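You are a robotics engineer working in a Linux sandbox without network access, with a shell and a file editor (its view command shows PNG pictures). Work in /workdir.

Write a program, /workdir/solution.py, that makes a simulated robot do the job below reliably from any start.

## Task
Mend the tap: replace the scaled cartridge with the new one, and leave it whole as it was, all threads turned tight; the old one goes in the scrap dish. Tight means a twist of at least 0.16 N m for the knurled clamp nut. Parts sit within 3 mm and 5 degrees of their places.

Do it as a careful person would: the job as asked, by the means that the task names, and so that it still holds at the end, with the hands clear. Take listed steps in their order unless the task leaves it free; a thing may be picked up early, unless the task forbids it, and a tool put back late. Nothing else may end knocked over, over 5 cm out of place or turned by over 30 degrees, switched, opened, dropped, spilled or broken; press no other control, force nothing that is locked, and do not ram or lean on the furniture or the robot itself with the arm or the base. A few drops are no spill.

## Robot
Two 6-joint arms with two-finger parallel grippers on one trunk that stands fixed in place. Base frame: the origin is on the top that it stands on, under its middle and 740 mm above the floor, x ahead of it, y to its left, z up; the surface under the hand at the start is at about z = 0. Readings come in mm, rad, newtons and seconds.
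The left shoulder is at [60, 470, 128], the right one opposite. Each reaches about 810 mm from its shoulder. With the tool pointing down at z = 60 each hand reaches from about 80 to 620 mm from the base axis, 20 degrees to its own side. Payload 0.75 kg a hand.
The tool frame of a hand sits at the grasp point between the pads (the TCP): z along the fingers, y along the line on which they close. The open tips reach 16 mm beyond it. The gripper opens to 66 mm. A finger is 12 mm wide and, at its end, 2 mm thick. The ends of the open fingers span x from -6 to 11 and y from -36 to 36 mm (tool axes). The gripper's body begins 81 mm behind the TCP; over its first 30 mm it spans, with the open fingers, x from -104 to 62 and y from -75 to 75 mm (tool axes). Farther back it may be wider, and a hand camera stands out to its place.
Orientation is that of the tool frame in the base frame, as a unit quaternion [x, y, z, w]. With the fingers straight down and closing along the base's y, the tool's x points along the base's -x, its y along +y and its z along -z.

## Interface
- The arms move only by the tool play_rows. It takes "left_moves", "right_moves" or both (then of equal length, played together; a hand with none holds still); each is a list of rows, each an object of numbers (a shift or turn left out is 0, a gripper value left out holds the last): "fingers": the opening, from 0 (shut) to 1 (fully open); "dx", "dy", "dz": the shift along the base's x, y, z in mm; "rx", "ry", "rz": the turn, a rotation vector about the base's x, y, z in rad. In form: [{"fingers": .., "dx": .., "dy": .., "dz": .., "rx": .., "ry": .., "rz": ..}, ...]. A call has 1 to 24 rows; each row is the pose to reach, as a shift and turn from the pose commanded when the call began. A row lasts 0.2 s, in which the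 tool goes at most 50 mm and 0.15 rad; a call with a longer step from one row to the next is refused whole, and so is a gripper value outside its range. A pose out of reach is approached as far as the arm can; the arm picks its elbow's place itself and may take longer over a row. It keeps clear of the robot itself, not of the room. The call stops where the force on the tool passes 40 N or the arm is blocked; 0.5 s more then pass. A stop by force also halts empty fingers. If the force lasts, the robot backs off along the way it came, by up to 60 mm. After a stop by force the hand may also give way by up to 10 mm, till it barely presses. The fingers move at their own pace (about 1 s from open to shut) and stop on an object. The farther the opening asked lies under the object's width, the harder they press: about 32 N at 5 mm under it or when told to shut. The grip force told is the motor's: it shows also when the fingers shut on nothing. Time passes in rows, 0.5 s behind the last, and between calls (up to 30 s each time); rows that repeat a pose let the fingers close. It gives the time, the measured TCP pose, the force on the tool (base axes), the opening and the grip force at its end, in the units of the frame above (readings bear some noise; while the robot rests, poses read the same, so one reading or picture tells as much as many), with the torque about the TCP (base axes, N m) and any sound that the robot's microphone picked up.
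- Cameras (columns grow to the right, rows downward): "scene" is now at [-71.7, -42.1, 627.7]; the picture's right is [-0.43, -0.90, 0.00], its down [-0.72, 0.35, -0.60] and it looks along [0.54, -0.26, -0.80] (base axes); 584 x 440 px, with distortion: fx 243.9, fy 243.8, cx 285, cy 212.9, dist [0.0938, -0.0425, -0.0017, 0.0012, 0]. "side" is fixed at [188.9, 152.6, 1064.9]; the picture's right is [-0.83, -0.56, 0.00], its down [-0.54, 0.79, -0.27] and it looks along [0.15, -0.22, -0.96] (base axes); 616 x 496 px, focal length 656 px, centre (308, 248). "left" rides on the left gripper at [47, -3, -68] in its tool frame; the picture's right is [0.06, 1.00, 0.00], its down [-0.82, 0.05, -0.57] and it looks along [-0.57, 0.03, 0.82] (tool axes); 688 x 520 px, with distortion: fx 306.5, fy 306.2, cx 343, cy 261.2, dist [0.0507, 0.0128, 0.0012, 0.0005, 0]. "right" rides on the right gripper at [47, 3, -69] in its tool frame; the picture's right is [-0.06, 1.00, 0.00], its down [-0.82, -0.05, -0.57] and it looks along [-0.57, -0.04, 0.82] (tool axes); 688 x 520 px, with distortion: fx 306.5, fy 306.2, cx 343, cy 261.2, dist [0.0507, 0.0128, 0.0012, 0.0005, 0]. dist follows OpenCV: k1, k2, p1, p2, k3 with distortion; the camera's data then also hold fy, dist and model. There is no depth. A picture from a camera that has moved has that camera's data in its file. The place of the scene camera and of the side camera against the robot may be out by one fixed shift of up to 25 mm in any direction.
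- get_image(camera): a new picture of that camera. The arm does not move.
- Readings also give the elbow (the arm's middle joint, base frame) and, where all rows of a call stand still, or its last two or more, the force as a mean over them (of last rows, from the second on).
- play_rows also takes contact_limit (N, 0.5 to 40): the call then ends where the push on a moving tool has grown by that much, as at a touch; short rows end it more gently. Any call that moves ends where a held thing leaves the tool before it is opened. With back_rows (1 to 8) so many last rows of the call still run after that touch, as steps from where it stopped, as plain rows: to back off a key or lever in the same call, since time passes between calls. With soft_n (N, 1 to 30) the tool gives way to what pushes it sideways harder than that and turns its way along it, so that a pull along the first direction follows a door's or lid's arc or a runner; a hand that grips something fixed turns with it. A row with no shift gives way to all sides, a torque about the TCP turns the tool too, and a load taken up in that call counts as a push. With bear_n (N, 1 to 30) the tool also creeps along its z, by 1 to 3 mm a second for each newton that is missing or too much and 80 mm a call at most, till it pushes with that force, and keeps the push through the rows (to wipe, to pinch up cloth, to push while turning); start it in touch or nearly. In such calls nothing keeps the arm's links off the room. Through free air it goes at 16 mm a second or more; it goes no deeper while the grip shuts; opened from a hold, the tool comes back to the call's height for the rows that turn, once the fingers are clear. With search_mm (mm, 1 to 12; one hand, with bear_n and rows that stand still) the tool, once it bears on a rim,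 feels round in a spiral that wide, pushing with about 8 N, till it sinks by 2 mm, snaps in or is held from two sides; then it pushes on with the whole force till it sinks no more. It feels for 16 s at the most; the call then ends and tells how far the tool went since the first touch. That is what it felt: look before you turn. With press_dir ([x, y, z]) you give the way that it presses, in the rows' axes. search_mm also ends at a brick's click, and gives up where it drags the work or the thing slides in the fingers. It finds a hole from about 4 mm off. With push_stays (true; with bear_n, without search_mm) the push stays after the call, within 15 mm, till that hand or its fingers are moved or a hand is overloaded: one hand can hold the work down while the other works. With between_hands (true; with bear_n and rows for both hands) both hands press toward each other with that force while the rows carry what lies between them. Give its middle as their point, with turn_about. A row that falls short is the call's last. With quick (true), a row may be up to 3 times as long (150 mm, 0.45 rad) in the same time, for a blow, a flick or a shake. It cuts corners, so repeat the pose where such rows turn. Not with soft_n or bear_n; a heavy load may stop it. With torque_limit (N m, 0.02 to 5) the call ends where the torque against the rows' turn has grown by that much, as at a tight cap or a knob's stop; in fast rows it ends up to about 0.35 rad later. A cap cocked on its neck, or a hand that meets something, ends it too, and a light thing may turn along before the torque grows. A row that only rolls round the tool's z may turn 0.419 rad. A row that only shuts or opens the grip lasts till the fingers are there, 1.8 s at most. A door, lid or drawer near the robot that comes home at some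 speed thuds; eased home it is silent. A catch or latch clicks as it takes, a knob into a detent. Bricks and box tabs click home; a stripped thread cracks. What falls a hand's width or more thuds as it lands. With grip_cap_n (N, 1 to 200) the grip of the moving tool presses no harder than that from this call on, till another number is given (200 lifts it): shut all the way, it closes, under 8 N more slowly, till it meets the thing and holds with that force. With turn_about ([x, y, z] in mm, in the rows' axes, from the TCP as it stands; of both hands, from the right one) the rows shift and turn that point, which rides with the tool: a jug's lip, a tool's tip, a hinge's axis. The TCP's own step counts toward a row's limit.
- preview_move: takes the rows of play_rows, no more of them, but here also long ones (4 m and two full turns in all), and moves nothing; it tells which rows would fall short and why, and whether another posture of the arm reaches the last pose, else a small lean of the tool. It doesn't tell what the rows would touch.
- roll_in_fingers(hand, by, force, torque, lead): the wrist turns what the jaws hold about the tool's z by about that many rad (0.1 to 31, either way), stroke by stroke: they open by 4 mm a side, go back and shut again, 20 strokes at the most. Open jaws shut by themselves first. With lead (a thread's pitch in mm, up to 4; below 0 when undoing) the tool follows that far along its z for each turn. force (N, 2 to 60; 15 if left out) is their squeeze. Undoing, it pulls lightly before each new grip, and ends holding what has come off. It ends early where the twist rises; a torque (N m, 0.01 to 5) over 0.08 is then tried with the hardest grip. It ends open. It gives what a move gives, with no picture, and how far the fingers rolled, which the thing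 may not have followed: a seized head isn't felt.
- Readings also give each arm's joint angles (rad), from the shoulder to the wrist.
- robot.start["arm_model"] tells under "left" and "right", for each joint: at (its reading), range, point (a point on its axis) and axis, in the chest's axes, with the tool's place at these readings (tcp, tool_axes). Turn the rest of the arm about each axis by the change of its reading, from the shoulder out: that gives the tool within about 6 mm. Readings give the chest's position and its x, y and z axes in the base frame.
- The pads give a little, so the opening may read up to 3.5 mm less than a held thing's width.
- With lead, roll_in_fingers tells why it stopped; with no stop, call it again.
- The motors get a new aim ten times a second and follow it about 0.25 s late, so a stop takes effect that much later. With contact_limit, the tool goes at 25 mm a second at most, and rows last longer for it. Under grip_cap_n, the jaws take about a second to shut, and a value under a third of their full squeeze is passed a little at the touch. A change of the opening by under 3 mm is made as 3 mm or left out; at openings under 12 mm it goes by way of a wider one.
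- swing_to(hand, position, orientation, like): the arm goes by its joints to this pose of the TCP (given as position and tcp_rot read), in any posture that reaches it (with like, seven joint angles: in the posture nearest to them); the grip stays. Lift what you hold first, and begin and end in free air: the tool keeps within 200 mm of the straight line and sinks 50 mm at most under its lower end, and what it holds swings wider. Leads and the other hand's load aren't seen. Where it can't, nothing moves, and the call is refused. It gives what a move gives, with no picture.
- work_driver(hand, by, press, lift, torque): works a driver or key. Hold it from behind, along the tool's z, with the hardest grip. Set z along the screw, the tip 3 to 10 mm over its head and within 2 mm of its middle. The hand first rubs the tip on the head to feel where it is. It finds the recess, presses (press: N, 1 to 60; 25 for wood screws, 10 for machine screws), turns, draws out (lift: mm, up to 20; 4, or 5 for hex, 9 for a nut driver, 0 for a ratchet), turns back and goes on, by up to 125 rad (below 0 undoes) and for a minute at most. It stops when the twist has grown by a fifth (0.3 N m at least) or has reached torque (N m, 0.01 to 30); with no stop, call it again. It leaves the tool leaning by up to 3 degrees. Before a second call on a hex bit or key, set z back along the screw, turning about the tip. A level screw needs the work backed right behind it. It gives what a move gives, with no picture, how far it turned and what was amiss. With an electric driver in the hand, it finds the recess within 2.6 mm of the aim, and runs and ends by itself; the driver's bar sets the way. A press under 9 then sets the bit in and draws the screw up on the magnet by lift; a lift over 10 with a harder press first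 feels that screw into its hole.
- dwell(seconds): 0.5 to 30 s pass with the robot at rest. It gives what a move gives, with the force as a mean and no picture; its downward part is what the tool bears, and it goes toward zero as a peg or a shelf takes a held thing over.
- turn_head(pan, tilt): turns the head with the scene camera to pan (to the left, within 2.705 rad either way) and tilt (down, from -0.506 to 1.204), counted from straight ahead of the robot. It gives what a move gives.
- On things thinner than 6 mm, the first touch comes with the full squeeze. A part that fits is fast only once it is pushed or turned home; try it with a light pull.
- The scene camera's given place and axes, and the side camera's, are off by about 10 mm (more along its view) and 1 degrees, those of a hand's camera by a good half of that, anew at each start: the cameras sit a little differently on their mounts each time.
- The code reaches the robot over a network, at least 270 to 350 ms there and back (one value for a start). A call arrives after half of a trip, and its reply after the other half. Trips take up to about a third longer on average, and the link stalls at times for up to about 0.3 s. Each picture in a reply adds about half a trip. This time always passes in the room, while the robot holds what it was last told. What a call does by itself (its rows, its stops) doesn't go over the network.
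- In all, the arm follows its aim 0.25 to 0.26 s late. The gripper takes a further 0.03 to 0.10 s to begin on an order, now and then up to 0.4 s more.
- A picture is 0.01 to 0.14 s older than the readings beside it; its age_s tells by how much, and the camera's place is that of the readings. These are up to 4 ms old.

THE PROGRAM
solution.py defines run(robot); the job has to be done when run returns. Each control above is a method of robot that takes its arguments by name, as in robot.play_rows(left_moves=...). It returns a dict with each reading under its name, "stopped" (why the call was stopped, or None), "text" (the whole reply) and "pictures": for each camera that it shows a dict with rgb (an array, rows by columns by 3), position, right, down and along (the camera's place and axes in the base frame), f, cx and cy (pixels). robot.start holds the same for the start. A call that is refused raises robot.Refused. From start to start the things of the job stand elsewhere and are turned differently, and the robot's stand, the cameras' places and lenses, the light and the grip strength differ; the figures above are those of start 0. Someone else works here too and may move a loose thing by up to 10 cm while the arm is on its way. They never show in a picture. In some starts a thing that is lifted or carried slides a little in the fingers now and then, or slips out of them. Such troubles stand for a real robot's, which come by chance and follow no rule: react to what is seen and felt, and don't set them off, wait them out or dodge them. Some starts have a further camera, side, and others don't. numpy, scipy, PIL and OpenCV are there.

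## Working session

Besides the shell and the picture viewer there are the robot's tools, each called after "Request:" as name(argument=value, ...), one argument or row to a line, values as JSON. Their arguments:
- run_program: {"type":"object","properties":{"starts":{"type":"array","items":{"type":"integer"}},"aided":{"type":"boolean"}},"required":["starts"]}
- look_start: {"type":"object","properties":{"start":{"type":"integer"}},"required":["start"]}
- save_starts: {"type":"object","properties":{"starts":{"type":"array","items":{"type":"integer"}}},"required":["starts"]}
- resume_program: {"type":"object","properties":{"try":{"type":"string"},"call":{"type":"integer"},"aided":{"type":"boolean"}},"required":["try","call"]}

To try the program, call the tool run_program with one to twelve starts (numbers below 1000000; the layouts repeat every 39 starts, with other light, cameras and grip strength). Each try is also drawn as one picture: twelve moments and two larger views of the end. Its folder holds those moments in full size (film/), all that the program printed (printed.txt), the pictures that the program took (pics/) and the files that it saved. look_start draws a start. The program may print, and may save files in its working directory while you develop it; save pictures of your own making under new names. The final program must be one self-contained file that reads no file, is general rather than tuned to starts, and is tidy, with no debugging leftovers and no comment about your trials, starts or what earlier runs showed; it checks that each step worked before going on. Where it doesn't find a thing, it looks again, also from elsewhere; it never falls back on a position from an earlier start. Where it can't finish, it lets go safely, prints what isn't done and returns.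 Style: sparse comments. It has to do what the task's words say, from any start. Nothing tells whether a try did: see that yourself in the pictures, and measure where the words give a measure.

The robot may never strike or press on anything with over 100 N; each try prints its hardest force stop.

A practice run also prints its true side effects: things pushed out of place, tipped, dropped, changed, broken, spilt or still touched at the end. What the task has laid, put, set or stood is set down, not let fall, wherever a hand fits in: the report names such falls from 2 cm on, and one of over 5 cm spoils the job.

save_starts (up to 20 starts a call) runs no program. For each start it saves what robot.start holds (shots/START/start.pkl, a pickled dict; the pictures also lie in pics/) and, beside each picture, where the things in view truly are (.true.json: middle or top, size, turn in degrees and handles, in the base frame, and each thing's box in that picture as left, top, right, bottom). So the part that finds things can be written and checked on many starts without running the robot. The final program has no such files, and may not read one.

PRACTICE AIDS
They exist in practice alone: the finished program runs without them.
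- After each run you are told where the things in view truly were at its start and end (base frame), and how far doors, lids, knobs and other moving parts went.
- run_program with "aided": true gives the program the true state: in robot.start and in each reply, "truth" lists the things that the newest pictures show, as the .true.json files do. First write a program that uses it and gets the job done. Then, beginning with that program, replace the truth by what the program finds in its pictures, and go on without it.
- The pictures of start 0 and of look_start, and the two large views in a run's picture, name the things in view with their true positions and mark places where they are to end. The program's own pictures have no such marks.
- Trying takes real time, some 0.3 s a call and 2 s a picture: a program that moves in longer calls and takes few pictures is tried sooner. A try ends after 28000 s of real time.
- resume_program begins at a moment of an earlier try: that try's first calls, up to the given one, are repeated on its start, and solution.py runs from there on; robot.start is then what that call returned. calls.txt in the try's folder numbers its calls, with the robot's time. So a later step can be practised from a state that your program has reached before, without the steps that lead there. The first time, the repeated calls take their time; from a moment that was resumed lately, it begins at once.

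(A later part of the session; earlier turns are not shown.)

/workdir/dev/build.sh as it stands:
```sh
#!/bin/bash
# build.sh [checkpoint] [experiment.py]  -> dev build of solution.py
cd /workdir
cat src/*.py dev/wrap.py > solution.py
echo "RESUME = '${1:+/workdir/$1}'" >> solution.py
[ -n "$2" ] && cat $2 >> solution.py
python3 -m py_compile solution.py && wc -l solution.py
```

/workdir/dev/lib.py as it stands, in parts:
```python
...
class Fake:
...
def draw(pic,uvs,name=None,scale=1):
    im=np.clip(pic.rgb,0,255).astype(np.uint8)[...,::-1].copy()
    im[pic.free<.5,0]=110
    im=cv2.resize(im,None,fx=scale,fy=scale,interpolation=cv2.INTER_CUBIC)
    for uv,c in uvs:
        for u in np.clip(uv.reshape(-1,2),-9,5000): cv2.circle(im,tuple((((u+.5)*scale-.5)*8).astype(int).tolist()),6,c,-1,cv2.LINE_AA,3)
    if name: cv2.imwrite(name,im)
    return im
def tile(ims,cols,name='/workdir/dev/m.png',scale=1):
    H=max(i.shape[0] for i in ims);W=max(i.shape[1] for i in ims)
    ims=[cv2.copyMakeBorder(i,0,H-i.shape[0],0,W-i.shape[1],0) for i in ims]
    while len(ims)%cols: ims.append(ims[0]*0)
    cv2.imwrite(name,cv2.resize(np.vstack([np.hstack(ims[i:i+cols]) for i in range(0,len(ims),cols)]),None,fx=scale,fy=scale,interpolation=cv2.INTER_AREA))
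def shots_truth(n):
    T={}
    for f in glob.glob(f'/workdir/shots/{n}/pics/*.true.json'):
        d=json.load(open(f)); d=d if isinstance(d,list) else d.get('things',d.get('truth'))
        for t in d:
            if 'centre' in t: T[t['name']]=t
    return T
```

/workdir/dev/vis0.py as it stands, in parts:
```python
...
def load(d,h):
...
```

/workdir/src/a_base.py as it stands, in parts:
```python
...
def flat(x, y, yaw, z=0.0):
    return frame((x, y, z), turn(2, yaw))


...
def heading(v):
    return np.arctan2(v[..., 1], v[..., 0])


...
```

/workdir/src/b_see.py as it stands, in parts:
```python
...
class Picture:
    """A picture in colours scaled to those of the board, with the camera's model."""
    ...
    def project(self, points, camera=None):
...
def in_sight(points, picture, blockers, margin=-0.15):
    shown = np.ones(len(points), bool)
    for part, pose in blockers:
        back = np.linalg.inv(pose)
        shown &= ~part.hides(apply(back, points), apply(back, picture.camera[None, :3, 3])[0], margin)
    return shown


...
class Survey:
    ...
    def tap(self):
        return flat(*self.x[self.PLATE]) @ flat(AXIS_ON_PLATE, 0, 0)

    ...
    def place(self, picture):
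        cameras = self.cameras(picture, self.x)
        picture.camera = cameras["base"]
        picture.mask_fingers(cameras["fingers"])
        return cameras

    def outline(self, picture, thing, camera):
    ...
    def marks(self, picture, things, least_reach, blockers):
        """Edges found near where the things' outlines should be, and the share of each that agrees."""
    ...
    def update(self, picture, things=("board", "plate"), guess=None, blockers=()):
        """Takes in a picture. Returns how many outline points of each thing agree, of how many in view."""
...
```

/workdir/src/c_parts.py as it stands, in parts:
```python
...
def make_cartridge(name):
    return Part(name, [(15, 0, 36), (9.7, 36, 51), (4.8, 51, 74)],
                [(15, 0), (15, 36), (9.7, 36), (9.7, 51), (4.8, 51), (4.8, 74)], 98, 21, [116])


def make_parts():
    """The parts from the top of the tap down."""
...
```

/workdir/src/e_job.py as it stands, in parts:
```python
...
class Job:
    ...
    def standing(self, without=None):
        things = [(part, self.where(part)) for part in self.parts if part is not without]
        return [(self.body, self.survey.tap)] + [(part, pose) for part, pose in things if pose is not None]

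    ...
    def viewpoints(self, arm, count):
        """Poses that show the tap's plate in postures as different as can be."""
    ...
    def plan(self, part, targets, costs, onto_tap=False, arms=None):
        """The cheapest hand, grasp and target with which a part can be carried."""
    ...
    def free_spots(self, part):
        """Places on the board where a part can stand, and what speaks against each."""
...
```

```bash
cd /workdir/dev && cat >> lib.py <<'E'
def dbg(*a):
    if VERBOSE: print(*a)
VERBOSE=False
def truejob(n):
    st=pickle.load(open(f'/workdir/shots/{n}/start.pkl','rb'));T=shots_truth(n)
    j=Job(Fake(st));S=j.survey
    yaw=np.radians(T['chrome shroud']['yaw']+180);S.x[S.PLATE]=*(np.array(T['chrome shroud']['centre'][:2])+20*np.array([np.cos(yaw),np.sin(yaw)])),yaw
    b=T.get('green work board',dict(centre=[335,-40],yaw=-92));S.x[S.BOARD]=*b['centre'][:2],np.radians(b['yaw']+90)
    j.dish=np.array(T['scrap dish']['centre'][:2]);j.new.pose=flat(*T['new cartridge']['centre'][:2],0,8)
    return j
E
cat > t5.py <<'E'
from lib import *
for n in map(int,sys.argv[1:]) if sys.argv[1:] else range(39):
    j=truejob(n);t0=time.time();s=f'{n:2d}'
    for a in j.arms: s+=f' v{len(j.viewpoints(a,8))}'
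    j.facing_known=True
    for p in j.parts[:5]:
        r=j.plan(p,*j.free_spots(p))
        if not r: s+=' | '+p.name+' FAIL';p.on_tap=False;continue
        a,yaw,tilt,spot=r;j.arm=a;p.on_tap=False;p.pose=spot
        s+=f' | {a.side[0]} {np.degrees(yaw-heading(j.survey.tap[:3,3]-a.shoulder)):4.0f} {np.degrees(tilt):2.0f} ({spot[0,3]:3.0f},{spot[1,3]:4.0f})'
    print(s,round(time.time()-t0,1))
E
python3 t5.py
```

```text
 0 v8 v8 | r    0  0 (465,-205) | r   15  0 (450, -55) | r   15  0 (240,  80) | l    0 21 (330, 155) | r  -45  0 (405,-175) 0.4
 1 v8 v8 | l  -30  0 (240, 260) | l    0  0 (465, 245) | l  -15  0 (390, 320) | l    0  0 (240, -40) | l  -30  0 (480,  65) 0.4
 2 v8 v8 | l  -30  0 (237, 205) | l    0  0 (388, 233) | l  -15  0 (477, 171) | l    0  0 (232, -80) | l  -60  0 (236, 130) 0.4
 3 v8 v8 | l    0  4 (225,  43) | l    0  4 (450, 253) | l  -30  0 (237, 207) | l    0  4 (331, 261) | l   30  0 (229, 313) 0.3
 4 v8 v8 | l    0  0 (381, 140) | l    0  0 (182, 183) | l  -15  0 (282, 237) | r    0  0 (388,-115) | r    0  0 (212,-160) 0.4
 5 v8 v8 | l  -30  8 (224, 100) | l    0  8 (357, 222) | l  -15  4 (462, 239) | l    0  8 (251, 280) | l    0  4 (371, 327) 0.4
 6 v8 v8 | r    0  0 (228,   6) | r  -15  0 (228,-129) | r   45  0 (423,-324) | r   75  0 (303,-159) | r   30  0 (243, -54) 0.3
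 7 v8 v8 | l  -15  0 (206, 131) | l    0  4 (335, 243) | l  -15  0 (440, 249) | l  -30  0 (241, 313) | l    0  0 (216, -63) 0.4
 8 v8 v8 | l    0  0 (214,  25) | l    0  0 (424, 295) | l   15  0 (214, 265) | l    0  0 (304, 325) | l    0  0 (289, -35) 0.3
 9 v8 v8 | l    0  0 (439, 256) | l    0  0 (261, 283) | l    0  0 (212,  16) | l  -15  0 (463, 164) | l  -45  0 (326, 354) 0.3
10 v8 v8 | l  -45  0 (223, 245) | l    0  0 (223,  20) | l   15  0 (433, 320) | l    0  0 (328, -25) | l  -45  0 (358, 350) 0.3
11 v8 v8 | l    0  0 (420, 262) | l    0  0 (224, 242) | l    0  0 (212,  18) | l  -45  0 (274, 345) | l  -30  0 (460, 170) 0.4
12 v8 v8 | l    0  0 (410, 201) | l    0  0 (300, 286) | l    0  0 (415,  97) | l  -30  0 (207, 341) | l  -15  0 (391, -10) 0.4
13 v8 v8 | l    0  0 (416, 165) | l    0  0 (241, 237) | l  -15  0 (469, 266) | l    0  0 (204, -76) | l  -15  0 (455,  72) 0.4
14 v8 v8 | l    0  0 (401, 249) | l    0  0 (231, 294) | l    0  0 (426, 130) | l    0  0 (217, -53) | l  -15  0 (449,  42) 0.4
15 v8 v8 | l  -30  0 (233, 201) | l    0  0 (383, 214) | l    0  0 (459, 287) | l  -15  0 (472, 137) | l  -15  0 (370, 319) 0.4
16 v8 v8 | r    0  0 (218, -94) | r    0  0 (215,-184) | r    0  0 (313,  53) | r  -30  0 (224,  86) | r   45  0 (404,-355) 0.2
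17 v8 v8 | l  -60  0 (255, 230) | l    0  0 (240,  20) | l   30  0 (435, 305) | l  -15  0 (240, 140) | l  -45  0 (240, 335) 0.3
18 v8 v8 | r    0  0 (444, -48) | r    0  0 (466,-243) | l    0 12 (213, 124) | l    0 16 (363, 129) | l    0 12 (270, 201) 0.4
19 v8 v8 | r   30  0 (440,-329) | r    0  0 (214,  69) | r    0  0 (435, -28) | r  -15  0 (367,-281) | r    0  0 (348,  35) 0.2
20 v8 v8 | r    0  0 (437, -50) | r    0  0 (446,-231) | l    0  4 (220, 167) | l    0  4 (385, 162) | l    0  4 (297, 225) 0.4
21 v8 v8 | l    0  0 (444, 229) | l    0  0 (264, 248) | l    0  0 (229, -67) | l   45  0 (354, 246) | l  -15  0 (473, 139) 0.4
22 v8 v8 | l  -15  4 (206, 147) | l    0  8 (427, 208) | l    0  4 (321, 215) | l    0  4 (223, -93) | l  -15  4 (212,  57) 0.4
23 v8 v8 | r    0  0 (208,-170) | r    0  0 (423,-328) | r    0  0 (300,-227) | r    0  0 (200,  40) | r    0  0 (225,-245) 0.3
24 v8 v8 | r   30  0 (427,-356) | r    0  0 (367,-221) | r    0  0 (217,  79) | r   60  0 (217,-206) | r    0  4 (442, -11) 0.3
25 v8 v8 | l    0  8 (395, 164) | l    0 12 (230, 179) | l    0  8 (455, 254) | l  -15  8 (260, 284) | r    0  4 (230, -91) 0.4
26 v8 v8 | l    0  0 (444, 218) | l    0  0 (305, 319) | l    0  0 (227, -29) | l  -15  0 (464,  69) | l    0  0 (317, -26) 0.3
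27 v8 v8 | l    0  0 (454, 213) | l    0  0 (302, 285) | l    0  0 (233, -46) | l    0  0 (228, 224) | l  -15  0 (470, 123) 0.4
28 v8 v8 | l  -30 12 (236,  63) | l    0 12 (356, 228) | l  -15  8 (461, 243) | l    0  8 (236, 243) | l    0  8 (236, -42) 0.4
29 v8 v8 | l  -60  0 (218, 200) | l    0  0 (415, 253) | l    0  0 (209, -40) | l  -30  0 (222, 320) | l  -30  0 (327, 317) 0.4
30 v8 v8 | l  -30  0 (210, 241) | l    0  0 (420, 196) | l   15  0 (345, 271) | l  -15  0 (450, 316) | l  -15  0 (450,  91) 0.4
31 v8 v8 | l  -45  0 (230, 180) | l    0  0 (443, 226) | l    0  0 (200, -28) | l  -15  0 (224, 316) | l  -15  0 (359, 307) 0.4
32 v8 v8 | l    0  0 (236,  88) | l    0  0 (449, 279) | l    0  0 (299, 282) | l    0  0 (233, -32) | l  -45  0 (360, 341) 0.3
33 v8 v8 | r   45  0 (220, -97) | r    0  0 (430,-262) | r  -15  8 (220,  98) | l    0 21 (355, 158) | l    0 16 (250, 188) 0.4
34 v8 v8 | r   15  0 (438, -60) | r    0  0 (463,-239) | l    0 12 (278, 127) | l    0 16 (383, 133) | l    0 12 (200, 183) 0.4
35 v8 v8 | l  -45  0 (226, 230) | l    0  0 (390, 308) | l    0  0 (245, -10) | l    0  4 (466, 249) | l    0  0 (321, -39) 0.3
36 v8 v8 | l    0  0 (240,  35) | l    0  0 (465, 275) | l   15  0 (360, 290) | l    0  0 (240, 230) | l  -45  0 (270, 335) 0.3
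37 v8 v8 | l    0  0 (437, 215) | l    0  0 (230, 312) | l   15  0 (350, 293) | l    0  0 (433,  95) | l    0  0 (218, -33) 0.4
38 v8 v8 | l    0  0 (415, 283) | l    0  0 (235,  28) | l  -15  0 (250, 268) | l    0  0 (235, 178) | l    0  0 (310, -47) 0.3
```

Request:
run_program(
  starts=[1],
  aided=true,
)

```text
start 1: the program ran to its end; ended at 222 s after 107 calls; force stops 0; side effects: none; picture: runs/012_start1/film.png
truly, at the start (base frame, mm): mixer tap body middle [339.0, 115.0, 62.0], turned -124.0 degrees; new cartridge middle [427.0, -55.0, 45.0], turned 37.0 degrees; chrome shroud middle [321.0, 88.0, 129.0], turned -124.0 degrees; tap lever middle [341.0, 118.0, 179.0], turned -124.0 degrees; scrap dish top [285.0, -200.0, 12.0], turned -90.0 degrees; scrap dish middle [285.0, -200.0, 19.0], turned -90.0 degrees; green work board middle [365.0, 50.0, 4.0], turned -90.0 degrees; leaflet middle [635.0, 50.0, 133.0], turned -90.0 degrees
truly, at the end (base frame, mm): mixer tap body middle [337.0, 115.0, 62.0], turned -126.0 degrees; new cartridge middle [427.0, -55.0, 45.0], turned 37.0 degrees; heat limiter ring middle [240.0, -41.0, 12.0], turned -126.0 degrees; chrome shroud middle [420.0, 273.0, 39.0], turned -126.0 degrees; tap lever middle [262.0, 290.0, 27.0], turned -126.0 degrees; scrap dish top [285.0, -200.0, 12.0], turned -90.0 degrees; green work board middle [365.0, 50.0, 4.0], turned -90.0 degrees; scrap dish middle [285.0, -200.0, 19.0], turned -90.0 degrees; peg tray middle [340.0, -460.0, 15.0], turned -90.0 degrees; peg middle [225.0, -450.0, 8.0], turned -100.0 degrees; leaflet middle [635.0, 50.0, 133.0], turned -90.0 degrees
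  88.16] [-0.09 -0.01  0.2  -0.11  0.42  0.09]
  63 p23    found shroud 0.61 [0.4  0.38 0.  ]
  66 p23     slide miss [-1.47  1.13  5.44] [-0.21 -0.24 -0.18] F [ 0.61 -1.04  3.76] 
  72 p23     settle 0.55 [-0.43 -0.25 -0.62]
  73 p24     look 31 42 [325.56  88.21] [-0.31  0.    0.02 -0.31  0.13  0.05]
  74 p24     grip 51.0 18.8 [ 0.17 -0.01 -0.56]
  75 p24     slide miss [ 0.62  0.12 -2.06] [ 0.01 -0.14  0.2 ] F [-7.16 10.3  -5.52] 
  76 p25     look 36 47 [325.48  88.45] [-0.04 -0.29 -0.33 -0.08 -0.24 -0.03]
  76 p25     in hand shroud 0.63 [-1.37  0.29  2.15] [ 0.    0.44 -0.  ]
  78 p26     look 7 13 [325.46  87.33] [-0.46 -0.51 -0.63 -0.35 -0.36 -0.  ]
  78 p26     in hand shroud 0.59 [-1.44  0.42  2.33] [0.   0.38 0.  ]
  79 p26     slide miss [-1.81  0.28  0.82] [-0.18  0.24 -0.12] F [ 1.18 -0.42  3.14] 
  80 p26     slide miss [-1.03 -0.66  3.82] [ 0.21 -0.31 -0.1 ] F [-2.91  2.18 11.86] 
  83 p26     slide miss [ 1.3   0.54 -4.2 ] [0.48 0.08 0.06] F [ 1.56 -0.55 -5.09] 
  84 p27     look 11 18 [325.11  86.96] [-0.56 -0.66 -0.78  0.12 -0.46  0.3 ]
  84 p27    stands shroud 0.49 [ 0.72 -0.41  0.  ] [428.48 272.42]
  84 p27  == 3 take off the limiter ring t 181 real 232
  84 p27   plan limiter ring left [-55.32   0.  ] [246.54 -40.71   8.  ]
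  87 p28     look 40 50 [325.51  88.18] [-0.07 -0.09 -0.   -0.17  0.19  0.1 ]
  87 p28    found limiter ring 0.58 [ 2.02 -0.35  0.  ]
  89 p28     slide miss [-0.76  2.37  0.05] [0.17 0.04 0.12] F [  8.62 -12.83   2.47] 
  95 p28     settle 0.73 [0.68 0.25 1.58]
  96 p29     look 36 48 [325.44  88.23] [-0.56  0.19  0.15 -0.48  0.19  0.16]
  97 p29     grip 27.9 18.4 [ 2.02 -0.23  3.46]
  98 p29     slide miss [ 0.83 -0.99  2.95] [-0.24 -0.41 -0.08] F [-6.7   9.91 -4.99] 
  99 p30     look 39 50 [325.52  88.15] [-0.24  0.18  0.21 -0.09  0.19  0.19]
  99 p30     in hand limiter ring 0.64 [-1.87  0.17  0.28] [-0.    3.24 -0.  ]
 101 p31     look 3 18 [325.55  88.  ] [0.   0.94 0.83 0.1  0.5  0.15]
 101 p31     in hand limiter ring 0.66 [-2.15  0.06  0.62] [-0.    2.78  0.  ]
 102 p31     slide miss [ 2.48  1.71 -0.32] [-0.14  0.08  0.29] F [-0.03 -0.89  3.15] 
 103 p31     slide miss [-0.45  0.07  2.97] [-0.02 -0.22 -0.03] F [ 1.9  -3.92  8.19] 
 106 p31     slide miss [-0.11 -0.18 -7.44] [0.97 0.05 0.02] F [ 1.51 -3.05 -5.71] 
 107 p32     look 3 17 [325.65  87.87] [-0.22  0.81  0.7  -0.04  0.42  0.15]
 107 p32    stands limiter ring 0.71 [ 1.06 -1.05  0.  ] [247.23 -41.69]
real 290 cpu 15 calls 107 pics 32 t 221
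```

```bash
cd /workdir && head -62 runs/012_start1/printed.txt | cut -c1-170
```

```text
   0 p0   == 0 find the tap t 0 real 0
   7 p2      search 0.75 69 100 [323.6   90.43] [345.    91.     0.93]
   9 p3      search 0.65 62 100 [327.51  88.09] [336.   112.     0.93]
  11 p4      look 47 100 [328.72  88.5 ] [ 0.6  -0.06  0.28  0.29  0.37 -0.11]
  11 p4   facing [np.float64(1.606959372289323), np.float64(3.2045059132526905)]
  13 p5      look 72 80 [328.66  88.7 ] [ 0.35 -0.07 -0.36 -0.06 -0.59 -0.27]
  15 p6      look 78 81 [328.94  88.75] [-0.3   0.31  0.42 -0.25  0.32  0.1 ]
  17 p7      look 80 80 [329.12  88.6 ] [ 0.2   0.22  0.11 -0.13  0.12 -0.25]
  19 p8      look 74 83 [328.92  88.51] [ 0.27  0.22  0.28 -0.16  0.05 -0.29]
  21 p9      look 62 74 [328.59  88.42] [ 0.57  0.5   0.06  0.13 -0.35 -0.62]
  25 p10     search 0.68 77 100 [333.81  85.95] [330.   124.     7.22]
  28 p11     search 0.47 21 88 [332.44  86.59] [360.   103.     8.68]
  30 p12     search 0.72 63 100 [329.09  88.12] [342.   103.     7.21]
  32 p13     look 49 65 [328.96  87.88] [ 0.7   0.39  0.99  0.77  0.78 -0.38]
  35 p14     look 37 86 [329.05  87.76] [ 0.06 -0.5  -0.43 -0.41 -0.16 -0.32]
  35 p14     search 0.63 38 100 [318.69  94.54] [330.   109.     7.22]
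  38 p15     look 18 69 [318.91  94.04] [-0.96 -0.3  -0.62 -0.4  -0.66  0.07]
  38 p15     search 0.47 6 93 [332.19 115.51] [354.   112.     5.68]
  40 p16     look 7 70 [318.97  94.14] [-0.83 -0.32 -0.48 -0.63 -0.39 -0.09]
  40 p16     search 0.55 53 70 [328.49  87.12] [342.   109.     7.21]
  42 p17     look 30 57 [328.75  87.3 ] [-0.15  0.26  0.64 -0.36  0.89 -0.37]
  42 p17     look 77 84 [329.46  87.25] [0. 0. 0. 0. 0. 0.]
  42 p17     look 67 82 [327.35  86.93] [ 0. -0.  0.  0.  0. -0.]
  42 p17     look 60 87 [328.8   86.99] [-0.54 -0.25 -0.03 -0.21  0.16  0.18]
  42 p17     look 48 80 [329.05  88.32] [ 0.65 -0.15  0.13  0.33  0.26 -0.11]
  42 p17     look 73 81 [329.27  88.43] [ 0.38 -0.12 -0.42 -0.04 -0.64 -0.25]
  42 p17     look 78 81 [329.26  88.58] [-0.3   0.36  0.43 -0.27  0.32  0.11]
  42 p17     look 80 80 [329.21  88.5 ] [ 0.29  0.27  0.18 -0.13  0.21 -0.25]
  42 p17     look 75 84 [329.14  88.34] [ 0.29  0.28  0.33 -0.13  0.09 -0.3 ]
  42 p17     look 62 74 [328.98  88.19] [ 0.62  0.52  0.09  0.19 -0.3  -0.6 ]
  42 p17     look 76 85 [329.49  87.92] [ 0.  0. -0. -0.  0.  0.]
  42 p17     look 62 86 [328.95  88.12] [-0.29 -0.2  -0.12 -0.08  0.03  0.12]
  42 p17     look 49 65 [328.92  87.87] [ 0.62  0.38  0.98  0.75  0.81 -0.33]
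  42 p17     look 37 86 [329.02  87.75] [ 0.02 -0.47 -0.44 -0.45 -0.16 -0.31]
  42 p17     search 0.63 38 100 [318.62  94.61] [330.   109.     7.22]
  42 p17     look 7 70 [318.91  94.18] [-0.83 -0.33 -0.48 -0.63 -0.37 -0.1 ]
  42 p17     search 0.55 53 70 [328.48  87.08] [342.   109.     7.21]
  42 p17     look 30 57 [328.74  87.29] [-0.17  0.26  0.62 -0.38  0.9  -0.37]
  42 p17  calib [ 0.1  -0.18  0.41  0.42 -3.06  3.24] [2.01 2.07 1.56] [-0.77 -0.42  0.44  1.08 -1.74 -0.54] [ 1.3  -7.38  0.38]
  42 p17  == 1 take off the lever t 100 real 118
  42 p17   plan lever left [-99.93   0.  ] [248.69 259.68   8.  ]
  46 p18     look 24 35 [329.01  87.82] [-0.31  0.25  0.21 -0.44  0.17  0.12]
  46 p18    found lever 0.47 [2.16 1.79 0.  ]
  48 p18     slide miss [-0.68  0.16  0.12] [-0.21 -0.29  0.12] F [  9.04 -13.16   2.73] 
  48 p18     settle 0.62 [-0.68  0.16  0.12]
  49 p19     look 18 31 [329.29  88.17] [ 0.01  0.16  0.21 -0.04  0.23  0.1 ]
  50 p19     grip 46.9 32.2 [0.49 0.61 0.26]
  51 p19     slide miss [-1.12 -0.08  2.23] [-0.06  0.08  0.04] F [-7.    9.85 -5.44] 
  52 p20     look 19 34 [326.37  88.86] [-0.19  0.28 -0.   -0.19 -0.19  0.01]
  52 p20     in hand lever 0.47 [-0.62 -0.59  3.24] [0.   0.86 0.  ]
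  54 p21     look 20 33 [325.96  88.  ] [-0.71  0.44  0.18 -0.22  0.    0.33]
  54 p21     in hand lever 0.45 [-0.62 -0.25  3.63] [-0.    1.26  0.  ]
  55 p21     slide miss [-2.98  0.09  0.71] [-0.2   0.15  0.31] F [ 0.68 -0.6   3.22] 
  56 p21     slide miss [-0.37  0.53  2.45] [-0.07 -0.08 -0.27] F [-2.07  0.64 12.7 ] 
  59 p21     slide miss [1.05 0.97 0.77] [-0.21  0.01 -0.17] F [ 0.77 -0.53 -6.17] 
  60 p22     look 19 35 [326.25  87.2 ] [-0.94  0.45  0.12 -0.18 -0.02  0.52]
  60 p22    stands lever 0.43 [ 0.61 -0.09  0.  ] [248.97 260.09]
  60 p22  == 2 take off the shroud t 138 real 172
  60 p22   plan shroud left [-55.19   0.  ] [428.55 273.32   8.  ]
  63 p23     look 37 46 [325.6   88.16] [-0.09 -0.01  0.2  -0.11  0.42  0.09]
  63 p23    found shroud 0.61 [0.4  0.38 0.  ]
  66 p23     slide miss [-1.47  1.13  5.44] [-0.21 -0.24 -0.18] F [ 0.61 -1.04  3.76] 
```

View /workdir/runs/012_start1/film.png

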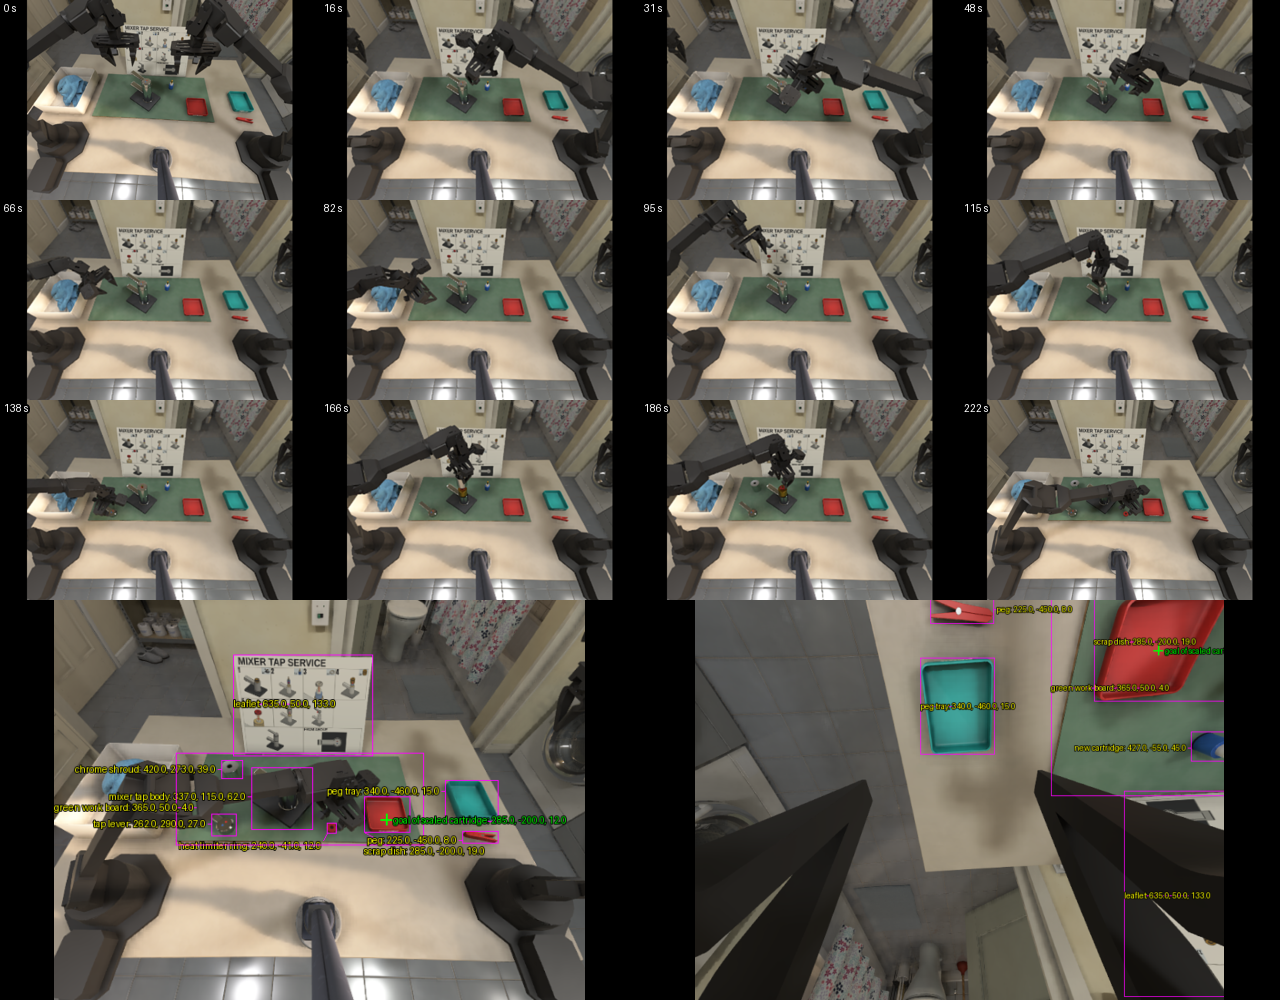

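```bash
cd /workdir/dev && cat >> lib.py <<'E'
import io
def loads(b):
    class U(pickle.Unpickler):
        def persistent_load(s,x): return None if x in('NONE','REC') else globals().get(x)
    j=U(io.BytesIO(b)).load()
    job=j[0] if isinstance(j,tuple) else j
    fresh={p.name:p for p in make_parts()+[make_cartridge('new cartridge')]}
    for p in job.parts:
        for k,v in fresh[p.name].__dict__.items():
            if k not in('on_tap','pose') and (k not in p.__dict__ or k in('seat','tip','entries','squeeze','solid','circles','radius','height','handle','posts')): setattr(p,k,v)
    return j
class Log:
    def __init__(s,run):
        s.start,s.L=pickle.load(open(glob.glob(f'/workdir/runs/{run}*/log.pkl')[0],'rb'))
        s.idx=[None]+[i for i,l in enumerate(s.L) if l[0]=='get_image']; s.n=len(s.idx)-1
    def get(s,k,job=None):
        name,a,r=s.L[s.idx[k]];j=loads(r['state']);cam=a['camera'];sh=dict(r['pictures'][cam]);sh['rgb']=cv2.imdecode(sh['rgb'],1)
        arm={a.side:a for a in j.arms}.get(cam);p=Picture(sh,arm);p.truth={t['name']:t for t in r.get('truth',[]) if 'centre' in t}
        j.survey.place(p)
        return j,p
def overlay(j,p,scale=1,parts=True):
    S=j.survey;cams=S.place(p);U=[]
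    m,_=S.marks(p,('board','plate'),3,j.standing())
    for t in('board','plate'):
        U.append((p.project(S.outline(p,t,cams[t])[0],cams[t]),(0,0,255)));U.append((m[t][1],(0,255,255)))
    if parts:
        for part,pose in j.standing()[1:]:
            pts=part.outline(pose,p.camera[:3,3])[0];pts=pts[in_sight(pts,p,j.standing(part))]
            if len(pts): U.append((p.project(pts),(255,0,255)))
    return draw(p,U,scale=scale)
E
cat > v.py <<'E'
from lib import *
# v.py run cols scale crop|- pictures...
G=Log(sys.argv[1]);cols=int(sys.argv[2]);sc=float(sys.argv[3]);ims=[]
for k in sys.argv[5:]:
    raw=k[-1]=='r';k=int(k.strip('r'))
    j,p=G.get(k)
    if raw: im=cv2.resize(p.shot['rgb'][...,::-1],None,fx=max(sc,1),fy=max(sc,1),interpolation=cv2.INTER_CUBIC)
    else:
        j.survey.update(p,blockers=j.standing());im=overlay(j,p,max(sc,1))
    if sys.argv[4]!='-':
        a,b,c,d=(np.array(sys.argv[4].split(','),float)*max(sc,1)).astype(int);im=im[b:d,a:c].copy()
    cv2.putText(im,str(k),(3,22),0,.8,(0,255,255),2);ims.append(im)
tile(ims,cols,scale=min(sc,1))
E
python3 v.py 012 3 .8 - 4 11r 14 15r 16r 17 18 19 20
```

```text
(no output)
```

View /workdir/dev/m.png

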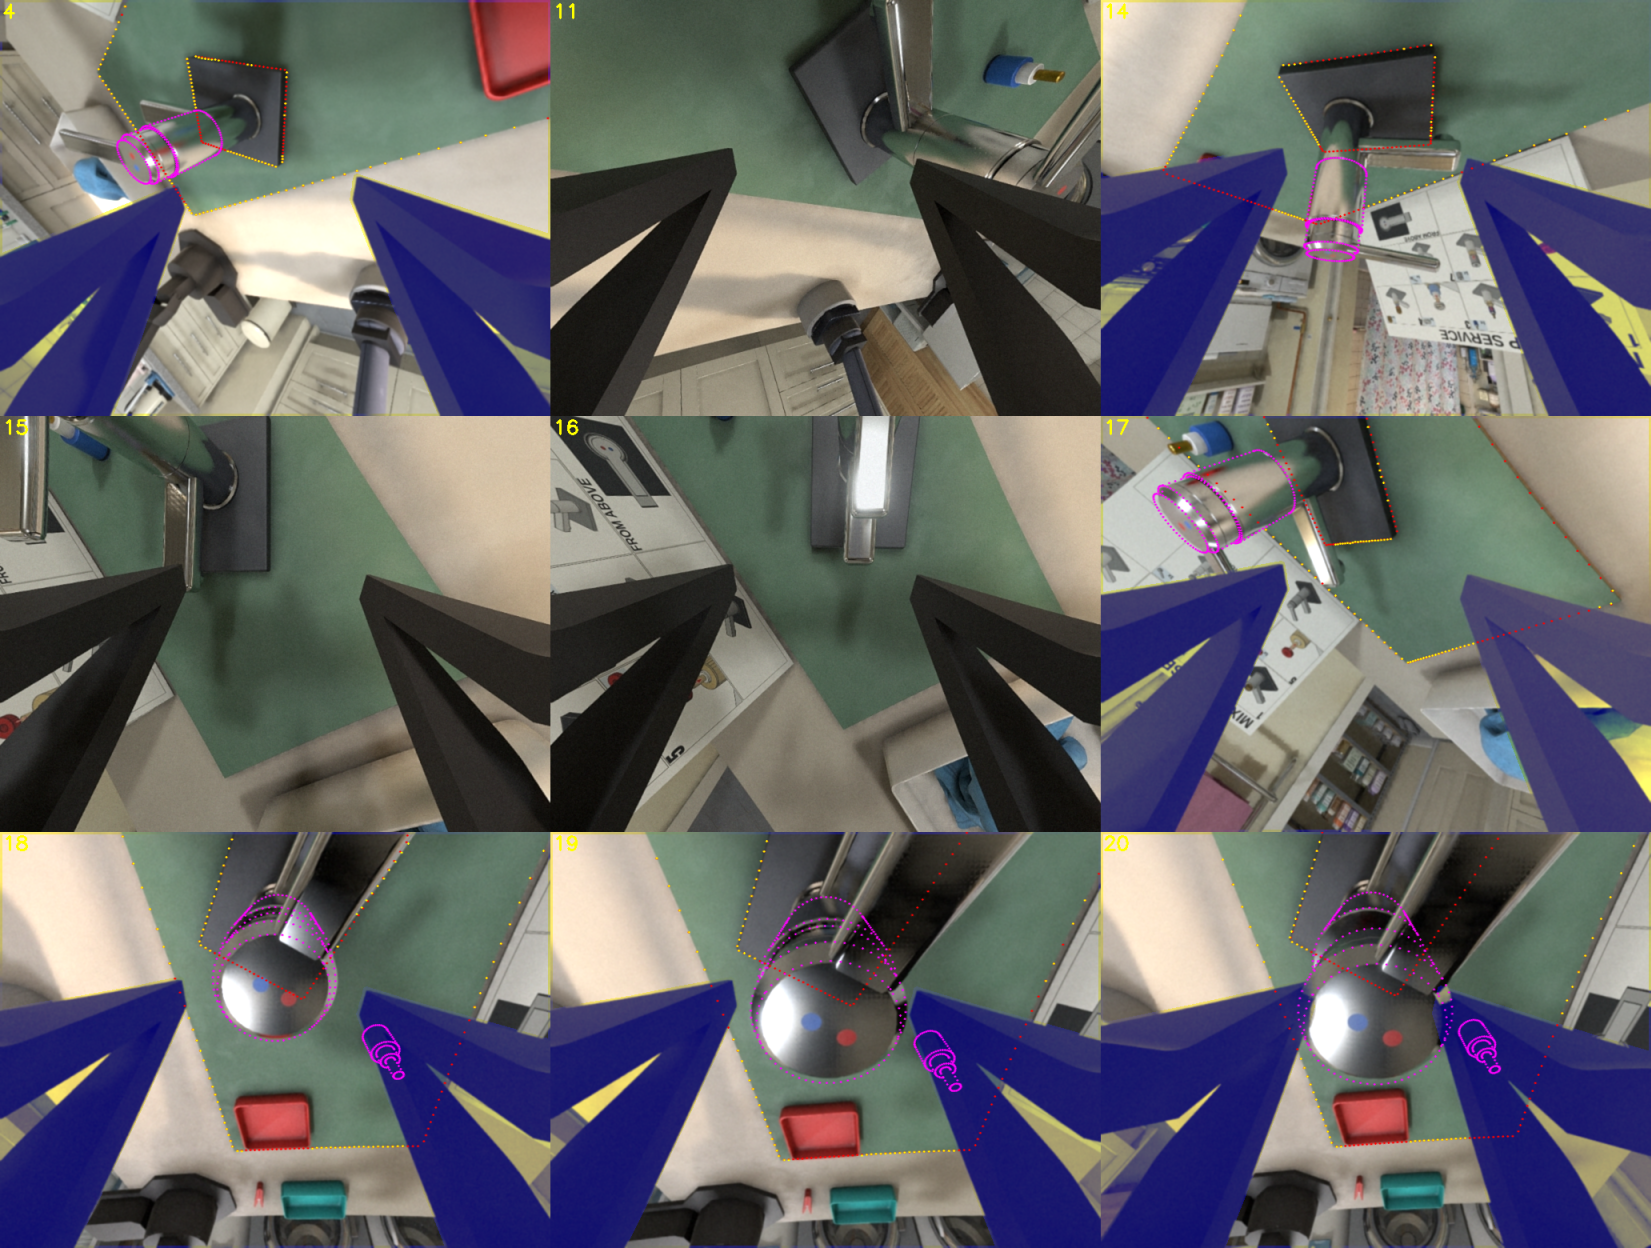

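```bash
cd /workdir/dev && python3 v.py 012 3 2 200,0,480,300 23 24 25 28 29 30 27 32 22
```

```text
(no output)
```

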